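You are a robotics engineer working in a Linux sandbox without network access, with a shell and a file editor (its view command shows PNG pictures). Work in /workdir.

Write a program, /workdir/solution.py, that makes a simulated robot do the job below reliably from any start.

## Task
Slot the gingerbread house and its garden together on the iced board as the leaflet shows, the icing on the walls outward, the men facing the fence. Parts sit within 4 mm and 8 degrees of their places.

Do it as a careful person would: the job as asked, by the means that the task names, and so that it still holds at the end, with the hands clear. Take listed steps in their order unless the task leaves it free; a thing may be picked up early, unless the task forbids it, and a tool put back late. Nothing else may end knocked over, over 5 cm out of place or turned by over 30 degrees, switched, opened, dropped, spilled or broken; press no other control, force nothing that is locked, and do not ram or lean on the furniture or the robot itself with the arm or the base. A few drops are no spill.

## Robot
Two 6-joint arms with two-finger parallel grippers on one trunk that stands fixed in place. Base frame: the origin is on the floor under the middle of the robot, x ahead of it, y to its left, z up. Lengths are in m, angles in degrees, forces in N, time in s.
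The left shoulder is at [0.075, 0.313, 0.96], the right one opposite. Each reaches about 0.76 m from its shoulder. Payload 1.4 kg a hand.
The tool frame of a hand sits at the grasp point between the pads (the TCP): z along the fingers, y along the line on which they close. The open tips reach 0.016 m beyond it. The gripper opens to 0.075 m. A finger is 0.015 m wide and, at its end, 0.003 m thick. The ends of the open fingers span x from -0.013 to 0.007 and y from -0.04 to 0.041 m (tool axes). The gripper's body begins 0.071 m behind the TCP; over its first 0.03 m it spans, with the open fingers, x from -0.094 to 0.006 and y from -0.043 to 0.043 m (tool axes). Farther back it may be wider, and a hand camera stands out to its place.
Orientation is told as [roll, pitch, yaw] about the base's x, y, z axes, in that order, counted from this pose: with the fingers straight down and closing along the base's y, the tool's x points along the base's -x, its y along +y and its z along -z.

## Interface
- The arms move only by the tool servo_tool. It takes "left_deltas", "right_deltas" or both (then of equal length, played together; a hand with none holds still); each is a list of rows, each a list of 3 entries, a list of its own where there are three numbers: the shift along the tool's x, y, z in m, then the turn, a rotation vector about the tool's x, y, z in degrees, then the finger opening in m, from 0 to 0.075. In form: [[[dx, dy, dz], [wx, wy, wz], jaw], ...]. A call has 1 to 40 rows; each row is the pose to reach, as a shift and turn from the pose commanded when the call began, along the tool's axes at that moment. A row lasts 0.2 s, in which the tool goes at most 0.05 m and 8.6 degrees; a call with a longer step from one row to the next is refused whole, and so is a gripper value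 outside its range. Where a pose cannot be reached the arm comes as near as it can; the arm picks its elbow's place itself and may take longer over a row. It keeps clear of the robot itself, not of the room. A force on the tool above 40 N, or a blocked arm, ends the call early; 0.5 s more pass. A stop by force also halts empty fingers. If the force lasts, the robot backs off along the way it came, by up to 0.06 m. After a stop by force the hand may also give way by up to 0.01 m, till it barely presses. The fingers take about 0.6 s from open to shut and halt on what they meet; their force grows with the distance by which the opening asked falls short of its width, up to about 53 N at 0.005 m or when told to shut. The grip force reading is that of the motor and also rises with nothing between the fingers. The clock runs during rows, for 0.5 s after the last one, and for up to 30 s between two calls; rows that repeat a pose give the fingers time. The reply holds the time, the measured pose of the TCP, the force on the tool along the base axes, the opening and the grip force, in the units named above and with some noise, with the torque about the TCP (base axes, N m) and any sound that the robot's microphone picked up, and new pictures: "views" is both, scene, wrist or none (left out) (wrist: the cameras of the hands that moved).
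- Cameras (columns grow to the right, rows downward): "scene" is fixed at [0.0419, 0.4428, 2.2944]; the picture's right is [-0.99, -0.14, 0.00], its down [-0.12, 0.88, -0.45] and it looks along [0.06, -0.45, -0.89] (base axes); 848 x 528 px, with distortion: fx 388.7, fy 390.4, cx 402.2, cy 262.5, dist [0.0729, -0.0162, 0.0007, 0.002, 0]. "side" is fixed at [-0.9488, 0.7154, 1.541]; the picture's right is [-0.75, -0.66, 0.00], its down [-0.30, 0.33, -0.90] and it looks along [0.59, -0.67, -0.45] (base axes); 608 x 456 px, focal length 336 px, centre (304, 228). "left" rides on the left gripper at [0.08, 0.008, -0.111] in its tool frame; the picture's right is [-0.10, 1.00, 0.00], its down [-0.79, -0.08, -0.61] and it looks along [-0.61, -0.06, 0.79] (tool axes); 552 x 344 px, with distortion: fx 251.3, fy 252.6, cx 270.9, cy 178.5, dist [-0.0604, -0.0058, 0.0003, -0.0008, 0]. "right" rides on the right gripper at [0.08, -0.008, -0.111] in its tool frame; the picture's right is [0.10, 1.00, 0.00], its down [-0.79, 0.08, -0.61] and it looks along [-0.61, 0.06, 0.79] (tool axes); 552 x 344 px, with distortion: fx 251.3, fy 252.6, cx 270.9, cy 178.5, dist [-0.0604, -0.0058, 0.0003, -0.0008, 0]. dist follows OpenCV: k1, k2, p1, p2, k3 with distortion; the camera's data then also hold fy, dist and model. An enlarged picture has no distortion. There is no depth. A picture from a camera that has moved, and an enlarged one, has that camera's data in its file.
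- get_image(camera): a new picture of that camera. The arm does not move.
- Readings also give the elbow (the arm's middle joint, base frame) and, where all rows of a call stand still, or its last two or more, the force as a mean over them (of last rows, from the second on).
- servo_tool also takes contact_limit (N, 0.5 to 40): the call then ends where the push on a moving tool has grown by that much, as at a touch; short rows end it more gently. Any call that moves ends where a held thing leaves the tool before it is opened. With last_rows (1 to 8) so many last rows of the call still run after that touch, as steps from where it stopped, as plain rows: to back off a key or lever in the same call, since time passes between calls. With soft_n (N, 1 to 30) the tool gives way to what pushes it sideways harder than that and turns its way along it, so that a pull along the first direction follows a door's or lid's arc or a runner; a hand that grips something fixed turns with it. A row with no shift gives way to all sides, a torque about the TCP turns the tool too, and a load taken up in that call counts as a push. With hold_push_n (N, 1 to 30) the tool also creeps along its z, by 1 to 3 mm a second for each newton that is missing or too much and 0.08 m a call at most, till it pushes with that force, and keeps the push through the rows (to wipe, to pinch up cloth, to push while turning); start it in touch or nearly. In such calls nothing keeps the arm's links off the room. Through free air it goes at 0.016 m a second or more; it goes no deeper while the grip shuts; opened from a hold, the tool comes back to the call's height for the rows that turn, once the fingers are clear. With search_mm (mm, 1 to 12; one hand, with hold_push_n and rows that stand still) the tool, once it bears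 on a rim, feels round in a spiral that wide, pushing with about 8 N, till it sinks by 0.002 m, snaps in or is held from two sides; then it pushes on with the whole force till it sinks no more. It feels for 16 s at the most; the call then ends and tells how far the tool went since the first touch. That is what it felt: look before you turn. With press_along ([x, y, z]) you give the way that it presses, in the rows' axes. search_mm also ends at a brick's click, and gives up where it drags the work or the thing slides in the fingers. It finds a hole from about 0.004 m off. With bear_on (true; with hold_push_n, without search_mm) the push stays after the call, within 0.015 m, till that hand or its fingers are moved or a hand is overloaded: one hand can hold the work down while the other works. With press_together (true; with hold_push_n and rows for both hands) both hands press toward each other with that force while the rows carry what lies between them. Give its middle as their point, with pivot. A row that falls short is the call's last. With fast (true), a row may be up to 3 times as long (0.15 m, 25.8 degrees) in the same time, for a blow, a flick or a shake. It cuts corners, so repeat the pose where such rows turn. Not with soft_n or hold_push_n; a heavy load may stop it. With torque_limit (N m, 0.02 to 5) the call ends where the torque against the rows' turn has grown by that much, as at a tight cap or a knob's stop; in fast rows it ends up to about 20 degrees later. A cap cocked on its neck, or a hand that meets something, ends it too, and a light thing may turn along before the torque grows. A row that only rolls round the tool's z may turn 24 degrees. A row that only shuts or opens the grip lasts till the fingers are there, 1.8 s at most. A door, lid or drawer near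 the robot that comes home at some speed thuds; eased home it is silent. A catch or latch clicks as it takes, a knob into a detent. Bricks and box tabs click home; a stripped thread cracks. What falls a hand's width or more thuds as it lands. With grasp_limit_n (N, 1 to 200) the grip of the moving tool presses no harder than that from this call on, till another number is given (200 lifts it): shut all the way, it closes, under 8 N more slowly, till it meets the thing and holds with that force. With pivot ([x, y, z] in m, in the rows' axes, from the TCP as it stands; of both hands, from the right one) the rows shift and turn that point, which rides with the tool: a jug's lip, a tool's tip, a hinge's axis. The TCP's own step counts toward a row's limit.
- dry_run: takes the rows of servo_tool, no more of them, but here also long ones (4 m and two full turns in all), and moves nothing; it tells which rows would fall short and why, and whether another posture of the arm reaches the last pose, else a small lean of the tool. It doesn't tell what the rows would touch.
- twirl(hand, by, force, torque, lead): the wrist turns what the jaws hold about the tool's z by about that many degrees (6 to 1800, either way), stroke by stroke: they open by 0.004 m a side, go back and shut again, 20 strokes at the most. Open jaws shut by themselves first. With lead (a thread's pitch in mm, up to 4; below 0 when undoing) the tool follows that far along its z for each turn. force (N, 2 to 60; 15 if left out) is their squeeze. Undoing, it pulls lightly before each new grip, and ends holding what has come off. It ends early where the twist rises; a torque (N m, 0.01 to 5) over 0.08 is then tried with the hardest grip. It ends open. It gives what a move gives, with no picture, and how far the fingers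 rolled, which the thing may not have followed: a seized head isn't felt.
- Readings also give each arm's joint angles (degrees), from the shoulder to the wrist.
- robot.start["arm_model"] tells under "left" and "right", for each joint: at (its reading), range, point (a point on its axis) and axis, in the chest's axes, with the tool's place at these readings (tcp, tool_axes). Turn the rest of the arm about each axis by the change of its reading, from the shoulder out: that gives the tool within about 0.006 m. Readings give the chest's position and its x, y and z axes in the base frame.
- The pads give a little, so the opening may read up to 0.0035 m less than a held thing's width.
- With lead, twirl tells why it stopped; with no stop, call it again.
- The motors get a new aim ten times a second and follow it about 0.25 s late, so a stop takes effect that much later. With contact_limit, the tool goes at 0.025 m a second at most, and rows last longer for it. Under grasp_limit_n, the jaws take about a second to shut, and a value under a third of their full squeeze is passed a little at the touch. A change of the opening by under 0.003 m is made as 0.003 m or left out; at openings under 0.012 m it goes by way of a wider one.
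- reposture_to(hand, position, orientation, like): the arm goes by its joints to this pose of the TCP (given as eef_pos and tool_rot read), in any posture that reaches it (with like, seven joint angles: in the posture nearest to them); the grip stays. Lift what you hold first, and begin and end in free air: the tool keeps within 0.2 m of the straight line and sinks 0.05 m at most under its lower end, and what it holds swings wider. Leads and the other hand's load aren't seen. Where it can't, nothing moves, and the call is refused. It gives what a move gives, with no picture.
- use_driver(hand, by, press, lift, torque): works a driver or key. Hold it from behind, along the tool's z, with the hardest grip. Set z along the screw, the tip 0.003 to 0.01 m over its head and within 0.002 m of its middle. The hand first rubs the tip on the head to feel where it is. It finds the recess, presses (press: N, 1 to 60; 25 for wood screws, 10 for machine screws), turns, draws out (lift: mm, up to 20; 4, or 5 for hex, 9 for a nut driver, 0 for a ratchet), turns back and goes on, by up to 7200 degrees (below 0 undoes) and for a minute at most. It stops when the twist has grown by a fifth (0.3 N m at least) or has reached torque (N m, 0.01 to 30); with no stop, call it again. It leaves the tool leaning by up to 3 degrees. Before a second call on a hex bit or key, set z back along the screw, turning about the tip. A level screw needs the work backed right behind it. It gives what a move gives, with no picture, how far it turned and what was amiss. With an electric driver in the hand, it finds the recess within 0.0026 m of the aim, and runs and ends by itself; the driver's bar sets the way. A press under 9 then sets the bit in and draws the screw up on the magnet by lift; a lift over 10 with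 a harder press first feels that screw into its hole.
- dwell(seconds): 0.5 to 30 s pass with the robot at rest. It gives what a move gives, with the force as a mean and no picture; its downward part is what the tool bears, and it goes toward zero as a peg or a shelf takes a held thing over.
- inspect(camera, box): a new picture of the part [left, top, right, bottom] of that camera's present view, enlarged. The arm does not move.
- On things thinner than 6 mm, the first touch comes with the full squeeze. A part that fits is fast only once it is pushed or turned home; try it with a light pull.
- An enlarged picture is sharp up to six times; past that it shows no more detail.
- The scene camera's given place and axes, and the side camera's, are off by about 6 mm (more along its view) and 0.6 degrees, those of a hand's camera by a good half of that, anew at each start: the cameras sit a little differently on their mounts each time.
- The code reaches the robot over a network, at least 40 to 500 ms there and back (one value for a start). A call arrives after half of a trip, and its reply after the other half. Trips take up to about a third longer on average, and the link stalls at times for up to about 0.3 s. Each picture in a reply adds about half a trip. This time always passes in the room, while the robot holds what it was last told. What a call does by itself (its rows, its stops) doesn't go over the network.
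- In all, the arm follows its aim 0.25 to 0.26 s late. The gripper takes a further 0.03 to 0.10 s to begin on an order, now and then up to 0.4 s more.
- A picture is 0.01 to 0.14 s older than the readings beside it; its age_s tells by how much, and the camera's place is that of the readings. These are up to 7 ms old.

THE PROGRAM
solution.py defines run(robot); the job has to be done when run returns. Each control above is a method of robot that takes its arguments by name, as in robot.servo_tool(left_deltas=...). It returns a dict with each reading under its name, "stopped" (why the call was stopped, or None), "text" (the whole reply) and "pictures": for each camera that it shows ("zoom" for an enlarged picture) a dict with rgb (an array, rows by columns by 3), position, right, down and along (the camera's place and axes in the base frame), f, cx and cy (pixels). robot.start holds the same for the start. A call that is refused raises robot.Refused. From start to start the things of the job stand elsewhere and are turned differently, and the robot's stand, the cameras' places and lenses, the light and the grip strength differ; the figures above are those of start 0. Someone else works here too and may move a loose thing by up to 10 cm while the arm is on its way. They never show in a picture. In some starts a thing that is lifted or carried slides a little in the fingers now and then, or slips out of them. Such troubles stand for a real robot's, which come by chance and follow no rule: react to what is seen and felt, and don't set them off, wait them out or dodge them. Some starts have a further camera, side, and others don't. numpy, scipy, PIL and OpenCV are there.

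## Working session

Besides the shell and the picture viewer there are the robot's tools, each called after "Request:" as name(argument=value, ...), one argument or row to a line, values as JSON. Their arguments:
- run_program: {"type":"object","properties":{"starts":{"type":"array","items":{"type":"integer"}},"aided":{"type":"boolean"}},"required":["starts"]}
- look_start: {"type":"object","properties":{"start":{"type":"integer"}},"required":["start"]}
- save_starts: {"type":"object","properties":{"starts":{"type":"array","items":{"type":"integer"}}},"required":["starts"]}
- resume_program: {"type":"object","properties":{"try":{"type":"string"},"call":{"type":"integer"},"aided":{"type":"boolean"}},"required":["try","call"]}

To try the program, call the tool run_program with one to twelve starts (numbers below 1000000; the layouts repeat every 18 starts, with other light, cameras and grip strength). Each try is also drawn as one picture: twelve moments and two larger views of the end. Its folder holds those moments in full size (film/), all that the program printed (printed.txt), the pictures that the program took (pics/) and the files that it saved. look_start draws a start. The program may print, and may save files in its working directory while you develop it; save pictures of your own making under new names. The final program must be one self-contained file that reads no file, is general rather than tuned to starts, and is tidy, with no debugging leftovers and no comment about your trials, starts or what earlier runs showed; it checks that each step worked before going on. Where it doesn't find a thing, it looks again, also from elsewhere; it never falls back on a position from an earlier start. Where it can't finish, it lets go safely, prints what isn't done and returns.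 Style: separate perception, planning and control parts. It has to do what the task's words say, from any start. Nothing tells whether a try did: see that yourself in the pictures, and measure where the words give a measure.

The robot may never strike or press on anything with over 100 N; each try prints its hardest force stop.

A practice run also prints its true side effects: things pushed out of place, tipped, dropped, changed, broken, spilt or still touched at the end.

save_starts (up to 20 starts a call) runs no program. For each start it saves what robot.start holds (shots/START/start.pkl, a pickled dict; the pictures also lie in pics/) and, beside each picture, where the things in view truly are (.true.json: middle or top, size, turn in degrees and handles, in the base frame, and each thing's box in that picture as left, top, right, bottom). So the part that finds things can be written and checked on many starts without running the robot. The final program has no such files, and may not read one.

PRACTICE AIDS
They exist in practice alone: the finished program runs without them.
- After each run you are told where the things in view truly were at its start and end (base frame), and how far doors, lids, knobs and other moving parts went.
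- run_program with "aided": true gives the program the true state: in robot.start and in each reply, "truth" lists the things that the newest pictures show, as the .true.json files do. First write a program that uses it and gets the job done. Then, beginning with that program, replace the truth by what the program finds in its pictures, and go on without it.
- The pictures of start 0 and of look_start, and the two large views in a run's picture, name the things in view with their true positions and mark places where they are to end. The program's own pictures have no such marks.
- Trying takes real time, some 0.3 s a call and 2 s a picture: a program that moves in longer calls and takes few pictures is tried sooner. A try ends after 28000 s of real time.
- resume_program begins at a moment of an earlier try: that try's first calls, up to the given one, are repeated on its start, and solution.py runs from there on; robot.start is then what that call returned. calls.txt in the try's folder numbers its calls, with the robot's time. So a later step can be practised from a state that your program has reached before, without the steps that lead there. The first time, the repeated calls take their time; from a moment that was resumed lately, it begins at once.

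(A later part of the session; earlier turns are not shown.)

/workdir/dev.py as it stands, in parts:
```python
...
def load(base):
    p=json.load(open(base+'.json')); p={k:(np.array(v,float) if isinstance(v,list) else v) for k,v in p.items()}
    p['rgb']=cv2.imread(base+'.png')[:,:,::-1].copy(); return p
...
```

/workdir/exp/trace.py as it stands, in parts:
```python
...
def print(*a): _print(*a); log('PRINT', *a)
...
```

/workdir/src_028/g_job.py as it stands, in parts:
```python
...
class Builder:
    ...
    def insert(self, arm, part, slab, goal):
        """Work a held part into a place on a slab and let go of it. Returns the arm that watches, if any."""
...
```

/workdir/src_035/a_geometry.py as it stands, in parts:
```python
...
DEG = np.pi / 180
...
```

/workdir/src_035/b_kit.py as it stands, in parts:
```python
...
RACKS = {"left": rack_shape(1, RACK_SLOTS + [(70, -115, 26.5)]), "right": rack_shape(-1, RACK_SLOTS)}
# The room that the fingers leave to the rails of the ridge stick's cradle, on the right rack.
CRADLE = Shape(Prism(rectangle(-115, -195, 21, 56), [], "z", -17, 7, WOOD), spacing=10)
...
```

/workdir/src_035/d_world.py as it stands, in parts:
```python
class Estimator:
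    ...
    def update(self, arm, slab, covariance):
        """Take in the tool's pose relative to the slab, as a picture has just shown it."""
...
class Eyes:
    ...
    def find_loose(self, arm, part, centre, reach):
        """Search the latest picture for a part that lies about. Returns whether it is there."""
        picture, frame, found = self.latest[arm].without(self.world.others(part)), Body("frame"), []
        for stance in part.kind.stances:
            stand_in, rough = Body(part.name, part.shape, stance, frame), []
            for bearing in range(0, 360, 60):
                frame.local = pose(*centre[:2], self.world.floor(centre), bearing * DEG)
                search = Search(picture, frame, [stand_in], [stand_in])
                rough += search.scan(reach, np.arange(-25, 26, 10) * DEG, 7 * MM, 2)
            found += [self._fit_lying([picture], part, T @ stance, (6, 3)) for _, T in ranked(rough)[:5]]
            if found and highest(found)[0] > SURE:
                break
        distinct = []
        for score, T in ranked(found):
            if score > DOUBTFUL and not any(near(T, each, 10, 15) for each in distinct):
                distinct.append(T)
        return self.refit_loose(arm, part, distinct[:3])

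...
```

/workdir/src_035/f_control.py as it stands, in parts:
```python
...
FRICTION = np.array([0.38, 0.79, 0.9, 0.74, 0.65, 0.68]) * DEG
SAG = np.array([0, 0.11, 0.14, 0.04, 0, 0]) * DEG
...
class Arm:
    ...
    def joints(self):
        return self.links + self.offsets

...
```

```bash
cd /workdir && for r in runs/03[46]_start*; do n=${r##*start}; echo "== $(basename $r) L$((n%18))"; grep -E 'refit_loose [a-z]+ ridge stick|PRINT ridge' $r/log.txt | head -5 | sed -e 's/refit_loose//; s/ridge stick//' | cut -c1-140; done
```

```text
== 034_start200 L2
  100     right  False 0.04,0.07,0.07,0.07,0.07,0.37,0.17,0.07,0.07,0.17 mid [0. 0. 0.] yaw 0 up [  0.   0. 100.] #11 
  110     right  False 0.07,0.07,0.07,0.07,0.07,0.07,0.07,0.07,0.07,0.07 mid [0. 0. 0.] yaw 0 up [  0.   0. 100.] #13 
  117     right  True 0.82,0.79,0.75,0.76,0.39,0.96 mid [209.9 -64.3 752.3] yaw -129 up [ -0.  -0. 100.] #15 
  123    right  True 0.93 mid [211.9 -62.2 751.9] yaw -129 up [  0.   0. 100.] #17 
  158       right  True 1.00 mid [212.2 -61.9 750.1] yaw -129 up [  0.  -0. 100.] #18 
== 034_start201 L3
   60     right  True 0.64,0.62,0.51,0.48,0.29,0.59,0.73,0.52,0.80,0.35,0.91,0.88,0.72 mid [ 247.8 -119.8  753.5] yaw -65 up [  0.   0. 100.
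   70    right  True 0.91 mid [ 251.7 -120.7  751.8] yaw -65 up [  0.  -0. 100.] #12 
   81       right  True 0.95 mid [ 252.4 -120.7  750.1] yaw -65 up [ -0.   0. 100.] #13 
  625       right  True 0.98 mid [ 314.5 -255.3  764.6] yaw 3 up [ -0.   0. 100.] #56 
== 034_start202 L4
  103     right  True 0.64,0.83,0.74,0.70,0.18,0.96,0.95,0.94 mid [ 339.8 -202.7  766.1] yaw 74 up [  0.  -0. 100.] #11 
  111    right  True 0.93 mid [ 338.1 -205.8  765.4] yaw 74 up [  0.   0. 100.] #13 
  119       right  True 0.92 mid [ 336.2 -203.   764. ] yaw 73 up [  0.  -0. 100.] #14 
  690       right  True 0.93 mid [ 301.4 -212.   762.9] yaw -1 up [ -0.   0. 100.] #59 
== 034_start203 L5
   80     right  True 0.70,0.73,0.55,0.49,0.56,0.59,0.50,0.67,0.56,0.44,0.94,0.93,0.98 mid [277.1 -99.5 752.9] yaw -102 up [ -0.   0. 100.] 
   90    right  True 0.92 mid [ 278.1 -103.   752.5] yaw -102 up [  0.  -0. 100.] #12 
   99       right  True 0.99 mid [ 276.4 -101.6  751.6] yaw -102 up [ -0.  -0. 100.] #13 
 1002       right  True 0.99 mid [ 317.9 -249.8  763.2] yaw -1 up [ -0.   0. 100.] #75 
== 034_start204 L6
   95     right  True 0.81,0.82,0.72,0.75,0.87,0.93,0.92,0.89 mid [ 427.6 -337.6  762.6] yaw 100 up [  0.   0. 100.] #11 (0.7s)
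  101    right  True 0.99 mid [ 429.  -337.2  762.2] yaw 100 up [ -0.   0. 100.] #13 
  110       right  True 1.00 mid [ 428.4 -334.8  764.7] yaw 100 up [ -0.  -0. 100.] #14 
  770       right  True 0.99 mid [ 312.9 -298.4  764. ] yaw -3 up [ -0.  -0. 100.] #59 
== 034_start205 L7
   76     right  False 0.32,0.08,0.32,0.14,0.07,0.37,0.39,0.16,0.19,0.11 mid [0. 0. 0.] yaw 0 up [  0.   0. 100.] #10 
   83     right  True 0.83,0.75,0.61,0.59,0.14,0.97 mid [266.8 -77.7 753.5] yaw 74 up [ -0.  -0. 100.] #12 
   88    right  True 0.95 mid [266.8 -80.3 753.7] yaw 74 up [  0.  -0. 100.] #14 
   96       right  True 0.98 mid [266.7 -78.2 753.2] yaw 73 up [  0.1   0.  100. ] #15 
  760       right  True 0.98 mid [ 277.3 -267.5  765.5] yaw 7 up [ -0.   0. 100.] #70 
== 034_start206 L8
  102     right  False 0.00,0.05,0.02,0.00,0.07,0.04,0.00,0.05,0.00,0.07 mid [0. 0. 0.] yaw 0 up [  0.   0. 100.] #11 
  110     right  True 0.63,0.74,0.72,0.61,0.08,0.74,0.60,0.52,0.71,0.10,0.95,0.95,0.92 mid [353.4 -26.6 751.3] yaw 50 up [  0.   0. 100.] #1
  118    right  True 0.87 mid [349.9 -29.5 750.9] yaw 50 up [  0.   0. 100.] #15 
  198       right  True 0.98 mid [353.  -26.6 749.8] yaw 49 up [  0.1   0.  100. ] #17 
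  813       right  True 1.01 mid [ 322.  -202.2  764.8] yaw -5 up [ -0.   0. 100.] #69 
== 034_start209 L11
   85     right  True 0.65,0.47,0.19,0.15,0.07,0.24,0.41,0.22,0.17,0.26,0.92,0.89,0.39 mid [ 423.7 -282.5  767.8] yaw 3 up [ -0.1  -0.  100.
   94    right  True 0.96 mid [ 419.8 -282.8  767.7] yaw 3 up [  0.  -0. 100.] #12 
  102       right  True 0.91 mid [ 422.1 -283.2  764.7] yaw 2 up [ -0.   0. 100.] #13 
  732       right  True 0.95 mid [ 326.8 -253.1  762.9] yaw -1 up [ -0.  -0. 100.] #56 
== 034_start211 L13
   96     right  True 0.86,0.77,0.67,0.80,0.86,1.02 mid [ 440.2 -372.3  766.3] yaw 34 up [  0.   0. 100.] #11 
  102    right  True 0.94 mid [ 436.7 -375.8  767.3] yaw 34 up [ -0.   0. 100.] #13 
  107       right  True 0.93 mid [ 440.2 -372.3  765.8] yaw 34 up [ -0.1   0.  100. ] #14 
  781       right  True 1.02 mid [ 318.5 -364.8  761.5] yaw -5 up [ -0.  -0. 100.] #63 
== 034_start212 L14
   80     right  True 0.86,0.68,0.62,0.76,0.33,0.97 mid [ 226.6 -278.1  767.5] yaw -17 up [ -0.  -0. 100.] #10 
   86    right  True 0.92 mid [ 229.3 -277.6  766. ] yaw -17 up [ -0.   0. 100.] #12 
  586       right  True 0.80 mid [ 248.8 -285.1  764. ] yaw -17 up [-5.3 -2.3 99.8] #53 
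== 034_start214 L16
   90     right  True 0.81,0.81,0.80,0.78,0.15,0.88,0.83,0.86 mid [269.8 -53.6 755.2] yaw 113 up [-1.   4.9 99.9] #11 
  100    right  True 0.84 mid [270.7 -59.9 758.5] yaw 113 up [-11.2   8.6  99. ] #13 
  111       right  True 0.91 mid [271.2 -61.4 758.4] yaw 111 up [-15.3   9.2  98.4] #14 
  842       right  True 0.92 mid [ 308.9 -179.6  762.2] yaw 2 up [  0.  -0. 100.] #62 
== 034_start215 L17
  102     right  True 0.74,0.77,0.81,0.64,0.60,0.93,0.94,0.90 mid [ 330.2 -163.2  748.6] yaw -101 up [  0.   0. 100.] #11 
  110    right  True 0.94 mid [ 332.5 -163.   758.2] yaw -98 up [17.  -0.  98.5] #13 
  116       right  True 0.92 mid [ 332.6 -165.4  760. ] yaw -98 up [16.9 -0.3 98.6] #14 
  804       right  True 0.91 mid [ 309.7 -243.4  762.9] yaw 0 up [  0.  -0. 100.] #61 
== 036_start316 L10
   66     right  True 0.91,0.80,0.77,0.67,0.47,0.92,0.93,0.95 mid [ 269.8 -171.6  771.5] yaw -46 up [  0.  -0. 100.] #11 (0.7s)
   74    right  True 0.92 mid [ 267.3 -168.7  770.8] yaw -47 up [ -0.   0. 100.] #13 
   92       right  True 0.92 mid [ 271.2 -168.4  770.4] yaw -47 up [  0.   0. 100.] #16 
  802       right  True 0.94 mid [ 263.2 -229.6  764. ] yaw 2 up [ -0.1   0.  100. ] #68 
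== 036_start318 L12
  115     right  True 0.75,0.85,0.83,0.74,0.43,0.98 mid [ 366.2 -283.3  767.3] yaw 76 up [  0.  -0. 100.] #12 
  122    right  True 0.89 mid [ 366.5 -285.6  767.8] yaw 76 up [ -0.  -0. 100.] #14 
  739       right  True 0.95 mid [ 363.8 -286.8  765.5] yaw 76 up [  0.  -0. 100.] #55 
== 036_start326 L2
   92     right  False 0.07,0.07,0.07,0.07,0.07,0.07,0.07,0.07,0.07,0.07 mid [0. 0. 0.] yaw 0 up [  0.   0. 100.] #12 
  100     right  True 0.72,0.47,0.61,0.28,0.14,0.67,0.38,0.55,0.56,0.26,0.86,0.92,0.88 mid [212.  -63.9 750.7] yaw -130 up [  0.  -0. 100.] 
  113    right  True 0.87 mid [212.6 -66.  750.7] yaw -129 up [ -0.   0. 100.] #16 
  119       right  True 0.96 mid [212.6 -64.2 750.4] yaw -130 up [  0.  -0. 100.] #17 
  155   PRINT : it does not go in
== 036_start340 L16
  104     right  True 0.85,0.86,0.82,0.81,0.14,0.93,0.94,0.95 mid [273.7 -65.9 748.8] yaw 109 up [  0.  -0. 100.] #11 
  111    right  True 0.91 mid [271.6 -57.5 760.4] yaw 112 up [-12.5   0.4  99.2] #13 
  118       right  True 0.91 mid [269.  -54.6 749. ] yaw 111 up [  0.   0. 100.] #14 
  122   PRINT : the fingers have met something
  128       right  True 0.87,0.88,0.82,0.74,0.23,0.94,0.92,0.87 mid [268.6 -53.7 748.7] yaw 112 up [  0.   0. 100.] #15 (0.6s)
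```

```bash
cd /workdir && sed -n 1,75p src/a_geometry.py; cat exp/miss.py; grep -n 'tall tree' runs/033_start4/log.txt | cut -c1-170 | head -20
```

```text
"""Build the gingerbread house and its garden on the iced board, in the leaflet's order.

Parts of this file: geometry, the kit's shapes, perception, planning, control, and the job.
Lengths are in metres and angles in radians, except where a name or comment says mm or degrees.
"""
import collections
import copy
import functools
import itertools

import cv2
import numpy as np
from scipy.spatial import KDTree
from scipy.spatial.transform import Rotation

# ======================================================================================
# Geometry
# ======================================================================================

MM = 1e-3
DEG = np.pi / 180
UP = np.array([0.0, 0.0, 1.0])
FINGERS_DOWN = np.diag([-1.0, 1.0, -1.0, 1.0])


class Setback(Exception):
    """A step did not work out."""


def pose(x=0.0, y=0.0, z=0.0, yaw=0.0, pitch=0.0, roll=0.0):
    """4 x 4 pose from a place and from turns about the fixed x (roll), y (pitch) and z (yaw) axes."""
    T = np.eye(4)
    T[:3, :3] = Rotation.from_euler("xyz", [roll, pitch, yaw]).as_matrix()
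    T[:3, 3] = x, y, z
    return T


def placed(x, y, z=0.0, yaw=0.0):
    """The same for a level pose in millimetres and degrees."""
    return pose(x * MM, y * MM, z * MM, yaw * DEG)


def inverse(T):
    out = np.eye(4)
    out[:3, :3] = T[:3, :3].T
    out[:3, 3] = -T[:3, :3].T @ T[:3, 3]
    return out


def apply(T, points):
    """Points moved by one pose, or by each of an array of poses."""
    if T.ndim == 2:
        return np.asarray(points) @ T[:3, :3].T + T[:3, 3]
    return points @ T[..., :3, :3].swapaxes(-1, -2) + T[..., None, :3, 3]


def from_step(step):
    """Pose from six numbers: a shift and a rotation vector."""
    T = np.eye(4)
    T[:3, :3] = Rotation.from_rotvec(step[3:]).as_matrix()
    T[:3, 3] = step[:3]
    return T


def to_step(T):
    return np.r_[T[:3, 3], Rotation.from_matrix(T[:3, :3]).as_rotvec()]


def gap(A, B):
    """The step that leads from pose A to pose B, in A's axes."""
    return to_step(inverse(A) @ B)


def shifted(T, shift):
    out = T.copy()
import sys,pickle; sys.path.insert(0,'.')
from lib import *
J=pickle.load(open('runs/%s/joints.pkl'%sys.argv[1],'rb'))
for t0,t1 in zip(sys.argv[2::2],sys.argv[3::2]):
  for j in J:
    if float(t0)<=j['t']<=float(t1):
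        s=SIDES[j['h']]; A,B,C=tool_pose(s,np.array([j['m0'],j['m'],j['m']-j['miss']]))
        print('%.0f %s n%d moved %s miss %s'%(j['t'],j['h'][0],j['n'],np.round((B-A)[:3,3]*1e3,1),np.round((B-C)[:3,3]*1e3,1)))
  print()
583: 1156  > advance tall tree
584: 1156   > carry tall tree board
585: 1156    > grasp tall tree
586: 1156     > grasp tall tree
590: 1167      refit_seated right tall tree False 0.06 [0.0 0.0 0.0 0.0 0.0 0.0] #98 
593: 1174      examine right tall tree 0.80 [-1.5 4.0 -0.4 -7.1 -0.2 -0.1] OFF #99 
596: 1178      examine right tall tree 0.73 [-0.2 2.5 1.0 -4.2 1.2 0.4] OFF #100 
604: 1210     align right left tall tree board True 0.67 hold [0.4 0.1 -0.7 -0.5 -0.4 -0.4] [0.3 -1.0 0.1 -1.2 -0.2 0.3] #102 #103 (3.0s)
637: 1255  PRINT tall tree: it does not go in
665: 1300  > advance tall tree
666: 1300   > carry tall tree board
671: 1316     align right left tall tree board True 0.72 hold [0.7 -0.2 0.4 -1.1 -1.0 -1.3] [-0.1 0.8 -0.6 0.7 -0.1 -0.1] #108 #109 (3.2s)
717: 1379   carry tall tree board done (4.1s)
720: 1379   examine left tall tree 0.78 [0.5 1.2 0.1 -1.8 0.1 -1.9] sits #111 
721: 1379  advance tall tree checked (4.9s)
1049: 2090   examine left tall tree 0.73 [1.3 -0.8 0.1 -0.3 0.9 -1.1] sits #172 
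```

```bash
cd /workdir && sed -n '604,717p' runs/033_start4/log.txt | cut -c1-140 | awk '{$1=$1};1' | grep -v choose_view; python exp/miss.py 033_start4 1210 1232
```

```text
1210 align right left tall tree board True 0.67 hold [0.4 0.1 -0.7 -0.5 -0.4 -0.4] [0.3 -1.0 0.1 -1.2 -0.2 0.3] #102 #103 (3.0s)
1210 > work_home
1216 line [4.0 -1.6 65.4 -0.3 0.6 0.4]
1217 push [2.5 -2.6 66.3 -0.5 0.4 0.4]
1218 push [6.1 -0.1 62.7 -0.0 -0.6 0.4]
1219 line [-1.5 -2.6 64.7 -0.5 1.0 0.1]
1221 line [-1.6 -4.7 64.8 -0.9 0.9 0.2]
1222 push [9.3 6.1 49.7 1.0 -1.0 0.1]
1223 push [4.1 0.8 43.0 -0.1 0.1 0.2]
1225 push [0.5 -2.0 38.1 -0.4 0.4 0.2]
1226 push [4.4 1.5 27.4 -0.0 -0.1 0.2]
1227 push [-2.5 -4.5 26.4 -1.1 1.1 0.1]
1229 push [7.2 1.8 21.1 0.2 -0.8 0.3]
1230 push [2.6 0.5 14.4 -0.1 0.1 0.1]
1231 push [-3.4 -4.6 15.1 -1.1 1.2 0.1]
1233 push [4.2 -0.6 12.1 -0.4 -0.4 0.3]
1234 line [-1.1 -0.8 28.5 -1.0 1.2 -0.1]
1235 push [-0.1 -1.4 27.9 -1.1 1.0 0.1]
1237 push [7.3 3.8 23.0 -0.1 -0.5 0.2]
1238 push [0.7 0.9 20.4 -0.4 0.6 -0.1]
1240 push [5.3 1.5 19.0 -0.3 -0.3 0.2]
1241 line [-0.7 -0.1 28.1 -0.2 0.4 -0.1]
1242 push [-3.0 -3.7 26.1 -0.7 0.6 0.0]
1244 push [3.0 0.2 22.2 0.1 -0.6 0.1]
1245 line [-0.2 -5.2 42.9 -1.3 1.2 -0.0]
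1246 push [1.0 -2.9 39.4 -0.8 0.8 -0.1]
1248 push [8.1 1.9 32.6 0.4 -0.8 0.1]
1249 push [-0.6 -1.9 30.2 -0.4 1.0 -0.2]
1251 push [-0.1 -2.7 30.4 -0.5 0.8 -0.1]
1252 line [1.5 1.6 32.1 -0.1 -0.0 -0.1]
1253 push [-2.8 -1.0 28.8 -0.6 0.9 0.4]
1255 push [-3.2 -2.0 29.9 -1.0 0.8 -0.0]
1255 work_home False
1255 PRINT tall tree: it does not go in
1258 line [0.1 -0.0 78.7 -0.5 0.9 -0.0]
1258 > advance short tree
1269 track left board True 0.89 0.373 0.019 -73.8 res [0.6 0.2 1.0 -0.3 0.2 0.0]
1269 examine left short tree 0.75 [0.3 6.4 -0.4 -12.4 0.0 -1.3] OFF #104
1273 track left board True 0.87 0.373 0.020 -73.7 res [-0.8 -0.5 -0.4 0.1 0.2 0.2]
1273 examine left short tree 0.71 [-0.8 5.3 0.6 -8.7 -0.8 -0.8] OFF #105
1273 > straighten short tree
1273 > grasp short tree
1273 > grasp short tree
1273 grip left std score 11.9 lean 30 open 31 (False,)
1278 track left board True 0.93 0.373 0.019 -73.6 res [-0.4 0.8 -0.5 -0.1 0.4 0.2]
1278 refit_seated left short tree True 0.72 [0.2 -1.1 0.4 -11.3 -0.0 -1.3]
1286 set_jaw 11.0
1289 line [-0.9 -0.2 -0.8 -0.0 -0.0 0.1]
1290 line [-2.3 -1.8 -1.8 -0.0 0.2 0.3]
1291 line [1.0 0.4 1.5 0.1 -0.3 0.1]
1291 set_straight [-0.7 2.3 0.4 -0.2 -0.3 0.0]
1293 set_jaw 31.0
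1296 straighten short tree done
1296 advance short tree open (2.3s)
1296 > advance short tree
1300 track left board True 0.89 0.373 0.019 -73.6 res [0.1 0.5 0.1 -0.3 0.5 -0.1]
1300 examine left short tree 0.85 [-0.0 0.6 -0.4 0.8 -0.0 -0.3] sits #106
1300 advance short tree checked (1.1s)
1300 > advance tall tree
1300 > carry tall tree board
1316 track left board True 0.87 0.373 0.019 -73.5 res [-2.4 -0.1 -0.4 0.1 -0.1 0.1]
1316 find right board False 0.62,0.60,0.62,0.63,0.24,0.28,0.24,0.21,0.16 0.373 0.019 -73.5 [ 0.7 0.3 -0.1 -3.3 0.9 0.5] #107 (1.9s
1316 track right board True 0.373 0.019 -73.5 res [2.3 1.3 2.4 0.4 0.1 -0.5] (2.5s)
1316 align right left tall tree board True 0.72 hold [0.7 -0.2 0.4 -1.1 -1.0 -1.3] [-0.1 0.8 -0.6 0.7 -0.1 -0.1] #108 #109 (3.2s)
1316 > work_home
1321 line [2.3 -0.7 72.5 -0.4 0.5 -0.2]
1322 push [-3.9 -6.9 75.6 -1.5 1.5 0.2]
1324 push [8.2 2.5 68.5 0.5 -1.1 0.4]
1325 push [3.6 0.8 60.3 0.2 -0.1 0.2]
1326 line [3.0 0.4 61.0 0.1 0.0 0.2]
1327 line [2.9 0.5 61.0 0.1 0.0 0.2]
1329 push [2.2 -0.1 53.8 -0.0 0.1 0.2]
1330 push [2.1 -0.2 46.7 -0.0 0.1 0.1]
1331 push [0.6 -1.3 41.0 -0.3 0.4 0.1]
1333 push [2.4 0.3 31.5 0.1 0.0 0.1]
1334 push [1.9 -0.0 24.7 -0.1 0.2 0.1]
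1335 push [-1.8 -3.4 20.8 -0.6 0.7 0.1]
1337 push [3.3 -0.7 18.5 -0.3 -0.4 0.2]
1338 line [-3.0 -2.2 36.7 -1.2 1.4 -0.1]
1340 push [0.7 1.1 31.6 -0.4 0.5 -0.1]
1341 push [-2.2 -2.5 30.4 -1.0 1.0 0.0]
1342 push [-0.7 -2.1 30.3 -0.9 0.6 0.2]
1344 line [-2.4 -2.7 41.0 -0.8 0.6 -0.3]
1345 push [-3.3 -3.4 40.4 -0.8 0.7 -0.3]
1346 push [4.9 1.5 34.3 0.3 -1.1 0.3]
1348 push [-0.1 0.1 27.0 -0.0 0.2 -0.2]
1349 push [-6.4 -6.2 28.1 -1.2 1.3 -0.1]
1350 push [2.5 -0.9 23.8 -0.1 -0.5 0.2]
1352 line [1.7 -5.1 34.4 -0.6 0.7 -0.0]
1353 push [0.3 -6.4 30.9 -0.7 0.8 -0.0]
1354 push [6.9 -1.3 25.8 0.1 -0.9 0.2]
1356 push [4.6 -0.8 15.4 -0.0 -0.1 -0.0]
1357 push [-1.3 -6.0 12.5 -0.8 0.8 0.0]
1358 push [3.0 -3.2 10.8 -0.3 -0.0 0.1]
1360 line [1.2 1.8 11.5 0.1 -0.3 -0.0]
1362 push [-0.0 1.0 2.7 -0.1 0.1 0.2]
1363 push [-1.6 -0.4 2.5 -0.2 0.3 0.2]
1364 push [1.1 0.8 0.5 -0.0 -0.2 0.2]
1364 work_home True
1365 line [2.0 -2.4 2.3 -0.1 0.2 -0.1]
1367 line [1.9 -2.8 2.5 -0.1 0.2 -0.1]
1368 line [1.4 -3.8 2.6 -0.4 0.2 -0.0]
1368 set_straight [1.6 3.0 -1.1 -0.3 -0.2 0.2]
1370 set_jaw 12.2
1372 line [0.6 -3.0 2.7 -0.3 0.2 0.1]
1373 line [-0.5 -1.6 2.8 -0.3 0.2 0.1]
1374 line [-0.4 -1.4 2.8 -0.3 0.2 0.1]
1374 set_straight [0.3 1.9 -0.2 -0.3 -0.2 0.1]
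1376 set_jaw 31.3
1379 carry tall tree board done (4.1s)
1210 l n9 moved [  81.8 -102.9  -25.8] miss [-0.4  0.4  1.6]
1216 r n2 moved [ 0.5  0.1 -4.9] miss [-4.8 -0.   3.5]
1217 r n2 moved [ 1.1  0.7 -0.1] miss [-3.4  1.1  4.2]
1218 r n2 moved [-1.7 -2.4 -3.4] miss [-1.5  2.4  6.6]
1219 r n1 moved [5.6 3.5 2.6] miss [-0.2  2.1  3.5]
1221 r n1 moved [-0.6  1.8 -0.1] miss [-0.4  3.6  3.5]
1222 r n2 moved [ -5.6 -10.7 -14.8] miss [-6.3 -6.7 -5.5]
1223 r n2 moved [ 1.9  5.3 -7.7] miss [-3.7 -2.   2.5]
1225 r n2 moved [ 2.9  3.2 -4.6] miss [-1.3  1.2  4.3]
1226 r n2 moved [ -2.2  -4.1 -10.6] miss [-3.7 -2.5 -1.4]
1227 r n2 moved [ 3.7  6.  -1.7] miss [0.2 3.4 7.9]
1229 r n2 moved [-5.9 -6.7 -4.6] miss [-1.5  1.1  5. ]
1230 r n2 moved [ 3.2  2.1 -7. ] miss [-2.5 -1.2  2.5]
1231 r n2 moved [3.4 4.9 0.3] miss [0.9 3.7 9.7]
```

```bash
cd /workdir && cat > /tmp/j.py <<'E'
import sys,pickle; sys.path.insert(0,'/workdir')
from lib import *
np.set_printoptions(precision=2,suppress=True,linewidth=220,formatter={'float':lambda v:'%5.2f'%v})
J=pickle.load(open('/workdir/runs/%s/joints.pkl'%sys.argv[1],'rb'))
first=True
for j in J:
    if float(sys.argv[2])<=j['t']<=float(sys.argv[3]) and j['h'][0]==sys.argv[4]:
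        if first: print('joints',j['m']/DEG,'extra',j['lag'].T/DEG); first=False
        print('%.0f n%d want'%(j['t'],j['n']),j['want']/DEG,'miss',j['miss']/DEG,'c-m',(j['c']-j['m'])/DEG)
E
python /tmp/j.py 033_start4 1211 1234 r; python /tmp/j.py 033_start4 1320 1338 r
```

```text
joints [57.30 42.20 66.02 46.44 110.90 36.20] extra [[-0.14 -0.21  0.13  0.13  0.44  0.67]
 [-0.07  0.17  0.17 -0.05  0.29  0.14]]
1216 n2 want [-0.60 -0.44  2.80 -3.66 -1.22 -0.04] miss [ 0.49 -1.54  2.03 -1.10  0.18  0.04] c-m [-0.95 -0.40 -0.96  0.31 -0.68  0.31]
1217 n2 want [-0.49  1.53 -2.08  1.15 -0.18 -0.04] miss [ 0.36 -1.10  1.10 -0.63 -0.06  0.04] c-m [-0.82  2.40 -2.18  1.59 -0.44  0.29]
1218 n2 want [-0.35  1.64 -1.19  1.83 -0.26 -0.04] miss [ 0.25 -1.26  0.98 -0.97 -0.10  0.04] c-m [-0.71  2.56 -2.06  1.92 -0.40  0.26]
1219 n1 want [-0.26  0.74 -0.71 -0.44  0.41 -0.04] miss [ 0.25 -0.74  0.80 -1.07  0.34  0.04] c-m [-0.71  2.15 -1.94  0.29  1.04  0.23]
1221 n1 want [-0.25  0.74 -0.80  1.07 -0.34 -0.04] miss [ 0.21 -0.74  0.80 -1.32 -0.12  0.04] c-m [-0.70  2.15 -1.96  2.45 -0.38  0.29]
1222 n2 want [-0.21  0.87  0.22  0.17  0.12 -0.04] miss [ 0.21 -0.87  2.42 -0.17  0.10  0.04] c-m [-0.73  2.28 -1.35  1.30  1.23  0.27]
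1223 n2 want [-0.21  1.37  0.16 -2.91 -0.10 -0.04] miss [ 0.21 -1.23  1.58 -0.47 -0.04  0.04] c-m [-0.76  2.59 -0.52 -0.29 -0.44  0.22]
1225 n2 want [-0.21  1.52 -0.53 -0.87  0.04 -0.04] miss [ 0.18 -0.73  0.42 -0.27 -0.04  0.04] c-m [-0.69  2.09 -1.57 -0.49  0.89  0.24]
1226 n2 want [-0.18  0.96  0.29 -0.67  0.04 -0.04] miss [ 0.18 -0.96  1.99 -0.98 -0.04  0.04] c-m [-0.70  2.35 -0.92  0.22  0.73  0.18]
1227 n2 want [-0.18  1.54 -0.51 -1.07  0.04 -0.04] miss [ 0.17 -1.17  0.65 -0.99 -0.04  0.06] c-m [-0.68  2.54 -1.85  0.22  0.93  0.18]
1229 n2 want [-0.16  1.41 -1.13  2.89 -0.28 -0.06] miss [ 0.15 -1.15  1.07 -0.82 -0.15  0.06] c-m [-0.66  2.51 -2.21  1.79 -0.33  0.12]
1230 n2 want [-0.16  1.29  0.20 -2.25  0.47 -0.06] miss [ 0.16 -0.94  1.12 -0.36  0.02  0.06] c-m [-0.71  2.31 -0.05 -0.41  1.31 -0.05]
1231 n2 want [-0.16  1.37 -0.31 -0.89 -0.02 -0.06] miss [ 0.14 -1.24  0.40 -0.78  0.02  0.06] c-m [-0.65  2.62 -1.60  0.01  0.30  0.05]
1233 n2 want [-0.13  1.31 -1.00  2.96 -0.34 -0.06] miss [ 0.10 -1.21  0.89 -1.30 -0.24  0.06] c-m [-0.61  2.58 -2.03  2.26 -0.24  0.13]
1234 n2 want [-0.12 -0.25 -0.89  1.09  0.55 -0.08] miss [ 0.05 -1.57  0.88 -0.83  0.10  0.08] c-m [-0.56 -0.37 -2.02  1.81  1.23 -0.18]
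joints [57.20 43.50 61.84 50.86 111.62 38.11] extra [[-0.17 -0.20  0.10  0.18  0.43  0.66]
 [-0.08  0.21  0.20 -0.05  0.21  0.10]]
1321 n2 want [-0.58  3.21 -4.12  2.36  0.23  0.83] miss [ 0.27 -1.45  1.98 -1.03  0.21  0.42] c-m [-0.74  2.81 -3.13  2.04  1.09  1.02]
1322 n2 want [-0.27  1.51 -0.69 -0.33 -0.21 -0.42] miss [ 0.23 -1.39  0.25 -0.98 -0.10  0.11] c-m [-0.70  2.75 -1.40  0.26 -0.33 -0.23]
1324 n2 want [-0.22  1.90 -2.12  3.96 -0.22 -0.11] miss [ 0.22 -1.27  1.60 -0.83 -0.05  0.01] c-m [-0.70  2.63 -2.74  1.83 -0.38 -0.13]
1325 n2 want [-0.23  0.77  0.50 -2.39  0.37 -0.01] miss [ 0.23 -0.78  1.70 -0.76  0.08  0.01] c-m [-0.75  2.28 -0.64  0.04  1.22  0.40]
1326 n1 want [-0.23  0.80 -1.50  0.55 -0.08 -0.01] miss [ 0.23 -0.80  1.38 -0.55  0.08  0.01] c-m [-0.71  2.23 -2.53  1.60 -0.33  0.58]
1327 n1 want [-0.23  0.80 -1.38  0.55 -0.08 -0.01] miss [ 0.21 -0.80  1.38 -0.55  0.08  0.01] c-m [-0.71  2.25 -2.56  1.67 -0.35  0.57]
1329 n2 want [-0.21  0.99  0.41 -1.44 -0.08 -0.01] miss [ 0.21 -0.78  0.92 -0.24  0.08  0.01] c-m [-0.73  2.20  0.14 -0.48 -0.37  0.50]
1330 n2 want [-0.21  0.98  0.37 -1.25 -0.08 -0.01] miss [ 0.21 -0.68  0.70 -0.08  0.08  0.05] c-m [-0.73  2.10  0.36 -0.64 -0.41  0.44]
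1331 n2 want [-0.21  0.93  0.48 -1.34 -0.08 -0.05] miss [ 0.18 -0.84  0.83 -0.47  0.08  0.05] c-m [-0.71  2.26  0.23 -0.25 -0.38  0.18]
1333 n2 want [-0.18  1.08  0.09 -0.68 -0.08 -0.05] miss [ 0.18 -0.58  1.04 -0.41  0.08  0.05] c-m [-0.74  2.00 -0.10 -0.32 -0.38  0.10]
1334 n2 want [-0.18  1.02  0.36 -1.43 -0.08 -0.05] miss [ 0.18 -0.91  1.11 -0.43  0.08  0.05] c-m [-0.70  2.34 -0.05 -0.30 -0.37  0.16]
1335 n2 want [-0.18  1.27 -0.17 -0.87 -0.08 -0.05] miss [ 0.18 -0.66  0.20 -0.43  0.08  0.10] c-m [-0.73  2.09 -1.45 -0.30 -0.38  0.01]
1337 n2 want [-0.17  1.06 -0.30  1.75 -0.40 -0.10] miss [ 0.08 -1.06  0.45 -0.87 -0.12  0.10] c-m [-0.61  2.56 -1.70  1.94 -0.31 -0.26]
```

```bash
cd /workdir && cat lib.py | head -20; sed -n 1,75p src/b_robot.py; ls runs/03[346]_start*/joints.pkl | wc -l
```

```text
import glob,json,pickle
for _f in sorted(glob.glob('/workdir/src/[a-y]_*.py')): exec(compile(open(_f).read(),_f,'exec'))
np.set_printoptions(precision=4,suppress=True,linewidth=170)
def loadpic(base):
    p=json.load(open(base+'.json')); p['rgb']=cv2.imread(base+'.png')[:,:,::-1].copy(); return p
def mk(base):
    d=loadpic(base); return Picture(d,Body('cam',None,Picture.reported_pose(d)))
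def draw(pic,contours,k=2):
    im=cv2.resize(np.clip(pic.rgb,0,255).astype('u1'),None,fx=k,fy=k,interpolation=cv2.INTER_CUBIC)
    im[cv2.resize(pic.blocked,None,fx=k,fy=k,interpolation=0)>0,2]=110
    for c in contours:
        if c.picture is not pic or not len(c.points): continue
        for p,m,s,cr in zip(c.pixels(),c.misfit(),c.strength,c.crease):
            col=((0,200,255) if cr else (0,255,0)) if s>0.1 and abs(m)<1.2 else (255,0,255)
            cv2.circle(im,(int((p[0]*k-.5)*16),int((p[1]*k-.5)*16)),16,col,-1,cv2.LINE_AA,4)
    return im
def wr(n,im): cv2.imwrite(n,np.ascontiguousarray(im[:,:,::-1]))
def sheet(ims,cols,size=(552,344),name='/workdir/v/a.png'):
    ims=[cv2.resize(i,size,interpolation=cv2.INTER_AREA) for i in ims]
    while len(ims)%cols: ims.append(ims[0]*0)


# ======================================================================================
# The robot: links of an arm, and the shape of a gripper
# ======================================================================================
# Joints: base turn, shoulder, elbow, wrist pitch, wrist yaw, roll. `side` is 1 for left, -1 for right.

SIDES = {"left": 1, "right": -1}
ARM_BASE = np.array([0.06, 0.3, 0.96])
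SHOULDER_OUT, UPPER_ARM, WRIST, HAND_LENGTH, TCP_OUT = 0.02, 0.264, 0.074, 0.1663, 0.044
FOREARM, FOREARM_BEND = np.hypot(0.245, 0.06), np.arctan2(0.06, 0.245)
JOINT_RANGE = np.array([[-148, 173], [-88, 118], [26, 175], [-88, 88], [2, 178], [-118, 118]]) * DEG
CAMERA_MOUNTS = {"left": from_step([0.08, 0.008, -0.11, -0.4965, -0.546, 1.6025]),
                 "right": from_step([0.08, -0.008, -0.11, -0.5335, -0.483, 1.416])}
WIDE_OPEN = 0.075
TABLE_HEIGHT = ARM_BASE[2] - 0.22


def dot(a, b):
    return (a * b).sum(-1)


def arm_plane(azimuth):
    """The level directions along the arm and across it."""
    cos, sin = np.cos(azimuth), np.sin(azimuth)
    return np.stack([cos, sin, 0 * cos], -1), np.stack([-sin, cos, 0 * cos], -1)


def tool_pose(side, joints):
    """Pose of the tool for one set of joint angles or for an array of them."""
    turn, shoulder, elbow, pitch, yaw, roll = (np.asarray(joints)[..., k, None] for k in range(6))
    out, across = arm_plane(-side * turn[..., 0])
    fore, lean, swing = shoulder + elbow - FOREARM_BEND, np.pi - shoulder - elbow - pitch, side * (yaw - np.pi / 2)
    down = np.sin(lean) * out - np.cos(lean) * UP
    wrist = (ARM_BASE * [1, side, 1] + (SHOULDER_OUT + UPPER_ARM * np.sin(shoulder) + FOREARM * np.sin(fore)) * out
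             + (UPPER_ARM * np.cos(shoulder) + FOREARM * np.cos(fore)) * UP + WRIST * down)
    z = np.cos(swing) * down + np.sin(swing) * across
    back = -np.cos(lean) * out - np.sin(lean) * UP
    x = np.cos(roll) * back - side * np.sin(roll) * np.cross(z, back)
    T = np.zeros(z.shape[:-1] + (4, 4))
    T[..., :3, :] = np.stack([x, np.cross(z, x), z, wrist + HAND_LENGTH * z + TCP_OUT * x], -1)
    T[..., 3, 3] = 1
    return T


def forearm(side, joints):
    """Points along the arm from the elbow to the hand, for one set of joint angles or for an array of them."""
    turn, shoulder, elbow, pitch = (np.asarray(joints)[..., k, None] for k in range(4))
    out, fore, lean = arm_plane(-side * turn[..., 0])[0], shoulder + elbow - FOREARM_BEND, shoulder + elbow + pitch
    at_shoulder = ARM_BASE * [1, side, 1] + SHOULDER_OUT * out
    at_elbow = at_shoulder + UPPER_ARM * (np.sin(shoulder) * out + np.cos(shoulder) * UP)
    at_wrist = at_elbow + FOREARM * (np.sin(fore) * out + np.cos(fore) * UP)
    at_hand = at_wrist + WRIST * (np.sin(lean) * out + np.cos(lean) * UP)
    return np.concatenate([np.linspace(at_elbow, at_wrist, 6, axis=-2), at_hand[..., None, :]], -2)


def joint_angles(side, T):
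    """Joint angles for one pose of the tool or for an array of them. Out of reach, the arm is straight."""
    x, z = T[..., :3, 0], T[..., :3, 2]
    wrist = T[..., :3, 3] - HAND_LENGTH * z - TCP_OUT * x - ARM_BASE * [1, side, 1]
    azimuth = np.arctan2(wrist[..., 1], wrist[..., 0])
    out, across = arm_plane(azimuth)
    lean = np.arctan2(dot(z, out), -z[..., 2])
    far = dot(wrist, out) - SHOULDER_OUT - WRIST * np.sin(lean)
    high = wrist[..., 2] + WRIST * np.cos(lean)
    bend = np.arccos(np.clip((far ** 2 + high ** 2 - UPPER_ARM ** 2 - FOREARM ** 2) / (2 * UPPER_ARM * FOREARM), -1, 1))
    shoulder = np.arctan2(far, high) - np.arctan2(FOREARM * np.sin(bend), UPPER_ARM + FOREARM * np.cos(bend))
    elbow = bend + FOREARM_BEND
    back = -np.cos(lean)[..., None] * out - np.sin(lean)[..., None] * UP
    return np.stack([-side * azimuth, shoulder, elbow, np.pi - shoulder - elbow - lean,
                     np.pi / 2 + side * np.arcsin(np.clip(dot(z, across), -1, 1)),
                     -side * np.arctan2(dot(x, np.cross(z, back)), dot(x, back))], -1)


def joint_margin(joints):
28
```

```bash
cd /workdir && cat > exp/fr.py <<'E'
"offline evaluation of the friction filter on recorded joint data"
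import sys,pickle,glob; sys.path.insert(0,'/workdir')
from lib import *
np.set_printoptions(precision=2,suppress=True,linewidth=220,formatter={'float':lambda v:'%5.2f'%v})
def band0(q):
    ua,h=np.sin(q[1]),np.sin(q[1:4].sum()); return FRICTION+np.array([0,.83*ua+.18*h,0,.4*h,0,0])*DEG
def load():
    D={}
    for f in sorted(glob.glob('/workdir/runs/03[346789]_start*/joints.pkl')):
        J=pickle.load(open(f,'rb')); prev={'left':np.zeros((6,2)),'right':np.zeros((6,2))}
        for j in J:
            ex=prev[j['h']]; prev[j['h']]=j['lag']; q=j['m']; lagp=j['c']-j['m']+j['miss']
            w=(lagp-ex[:,0]+SAG)/(band0(q)+ex[:,1]); way=np.where(np.abs(np.abs(w)-1)<.35,np.sign(w),0)
            j.update(way=way,y=j['c']-j['m']+SAG,moved=(j['m']-j['m0']),old=lagp+SAG)
            D.setdefault((f.split('/')[-2],j['h']),[]).append(j)
    return D
if __name__=='__main__':
    D=load()
    R=[]
    for k,J in D.items():
        for j in J:
            if j['free']:
                ok=(j['way']!=0)&((j['n']>4)|(j['moved']*j['way']>.1*DEG))
                R.append(np.where(ok,j['y']-j['old'],np.nan))
    R=np.array(R)/DEG
    print(len(R),'rms',np.sqrt(np.nanmean(R**2,0)),'p95',np.nanpercentile(np.abs(R),95,0),'p99',np.nanpercentile(np.abs(R),99,0))
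    J=D['033_start4','right']
    for j in J:
        if j['free'] and 1000<j['t']<1500: print('%.0f n%2d'%(j['t'],j['n']),j['m']/DEG,'way',j['way'].astype(int),'y-way*band',(j['y']-j['way']*band0(j['m']))/DEG,j['load'])
E
OMP_NUM_THREADS=1 python exp/fr.py
```

```text
5550 rms [ 0.20  0.29  0.40  0.32  0.22  0.25] p95 [ 0.41  0.57  0.80  0.63  0.43  0.49] p99 [ 0.57  0.89  1.24  0.90  0.65  0.78]
1017 n12 [10.05 41.44 67.32 74.96 66.86 -7.13] way [-1 -1 -1  1  1 -1] y-way*band [-0.06 -0.30  0.71 -0.56  0.79  0.67] False
1021 n12 [-24.14  8.68 100.57 72.87 89.19 -24.13] way [-1 -1  1 -1  1 -1] y-way*band [ 0.33 -0.68  0.15  1.78  0.86  1.32] False
1034 n12 [17.33 10.44 135.41 18.56 94.50 17.45] way [-1  1  1 -1 -1 -1] y-way*band [-0.17 -0.11  0.02  0.47  0.67  1.24] False
1037 n 2 [18.26 14.01 136.32 14.27 96.31 19.41] way [ 1  1  1 -1  1  1] y-way*band [-0.10 -0.12  0.50 -0.13  0.71  0.63] False
1054 n14 [38.15 46.65 52.36 61.87 87.20 23.91] way [ 1  1 -1  1 -1  1] y-way*band [-0.52  0.51 -0.52  0.33  0.41  0.46] True
1066 n 1 [37.71 47.06 55.98 57.92 87.31 24.36] way [-1  1 -1 -1 -1  1] y-way*band [-0.20  0.23 -0.71  0.22  0.33  0.15] True
1067 n 1 [37.66 47.02 56.02 57.71 88.01 24.14] way [-1  1 -1  1  1 -1] y-way*band [-0.17  0.30 -0.81  0.60  0.70  0.31] True
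1084 n 7 [25.32 40.01 50.41 80.54 77.92 -25.15] way [-1 -1 -1  1 -1 -1] y-way*band [ 0.12  0.25  0.24 -0.09  0.22  0.65] False
1090 n16 [-24.24  8.46 100.25 74.21 89.48 -22.52] way [-1 -1  1 -1  1  1] y-way*band [ 0.48 -0.64  0.25  0.48  0.57  0.16] False
1118 n14 [26.87  9.19 94.98 60.90 71.26  4.91] way [ 1  1 -1 -1 -1  1] y-way*band [ 0.11  0.04 -0.10  0.41  0.56  1.26] False
1124 n14 [-24.09  8.27 100.37 74.68 89.18 -23.96] way [-1 -1  1  1  1 -1] y-way*band [ 0.17 -0.39  0.06  0.33  0.60  0.81] False
1167 n16 [ 3.19 39.30 77.20 63.31 53.92 -84.31] way [ 1  1 -1 -1 -1 -1] y-way*band [-0.46 -0.46  0.72 -0.23  0.35  0.32] False
1174 n19 [10.42 32.94 85.58 61.46 106.03 11.98] way [ 1  1  1 -1  1  1] y-way*band [-0.20 -0.61  0.60  0.33  0.71  0.93] False
1178 n 6 [-3.90 17.73 119.45 19.34 92.48  7.52] way [-1 -1  1 -1 -1 -1] y-way*band [-0.23 -0.51  0.48  0.24  0.75  0.36] False
1184 n18 [ 3.04 48.01 62.02 74.96 54.06 -83.38] way [ 1  1 -1  1 -1 -1] y-way*band [-0.42  0.07  0.22 -0.07  0.24  0.62] False
1186 n 2 [ 2.77 49.60 64.59 71.97 54.52 -83.32] way [-1  1  1 -1  1  0] y-way*band [-0.18 -0.59  0.90 -0.63  0.82  1.11] False
1207 n24 [57.73 44.17 61.19 51.19 112.14 36.30] way [ 0  1  1 -1  0 -1] y-way*band [-0.84  1.11 -1.58  1.02 -0.04  0.25] True
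1219 n 1 [57.06 43.05 64.93 46.30 111.26 36.20] way [-1  1 -1 -1  1  0] y-way*band [-0.33  0.82 -0.90  1.24  0.39  0.23] True
1221 n 1 [57.02 43.06 64.92 46.05 110.61 36.16] way [-1  1 -1  1 -1  0] y-way*band [-0.32  0.83 -0.92  1.57  0.27  0.29] True
1265 n31 [-24.73  9.01 99.03 75.78 87.88 -24.32] way [-1 -1  1  1 -1 -1] y-way*band [ 0.26 -0.95  0.32  0.31  0.53  1.27] True
1313 n29 [57.83 41.61 64.04 49.37 111.19 36.86] way [ 1 -1  1 -1  1  1] y-way*band [-0.89  1.27 -1.84  0.86  0.44  0.26] True
1326 n 1 [57.17 44.18 62.97 49.48 111.34 37.63] way [-1  1 -1  1 -1  0] y-way*band [-0.33  0.90 -1.49  0.74  0.32  0.58] True
1327 n 1 [57.14 44.18 62.99 49.45 111.33 37.60] way [-1  1 -1  1 -1  0] y-way*band [-0.33  0.92 -1.52  0.81  0.30  0.57] True
1388 n29 [-24.05  8.84 98.99 75.52 88.29 -23.34] way [-1 -1  1  1 -1 -1] y-way*band [-0.21 -1.02  0.72  0.31  0.52  0.57] False
1416 n22 [44.85 -6.05 103.65 77.81 79.74 -86.37] way [ 1 -1  1  1 -1 -1] y-way*band [ 0.55  0.82 -0.42 -0.05  0.22  1.29] False
1424 n22 [-24.25  8.52 99.92 74.60 89.04 -23.63] way [-1  1 -1 -1  1  1] y-way*band [-0.06 -0.87  0.49  0.29  0.65  0.68] False
1460 n16 [ 6.14 26.92 97.18 58.17 89.58 97.93] way [ 1  1 -1 -1  1  1] y-way*band [-0.36 -0.09  0.41  0.63  0.52  0.78] False
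1462 n 2 [ 5.57 29.80 99.06 55.14 88.90 97.01] way [-1  1  1 -1 -1 -1] y-way*band [-0.12 -0.64  0.76 -0.21  0.37  0.81] False
1480 n16 [41.59 18.51 89.08 67.21 96.37 40.90] way [ 1 -1 -1  1  1 -1] y-way*band [-0.26  0.88 -0.81  0.47  0.20  0.41] True
1494 n16 [30.35 29.96 95.54 51.66 99.26 103.76] way [ 1  1 -1 -1  1  1] y-way*band [-0.44 -0.09  0.63 -0.09  0.41  0.29] True
```

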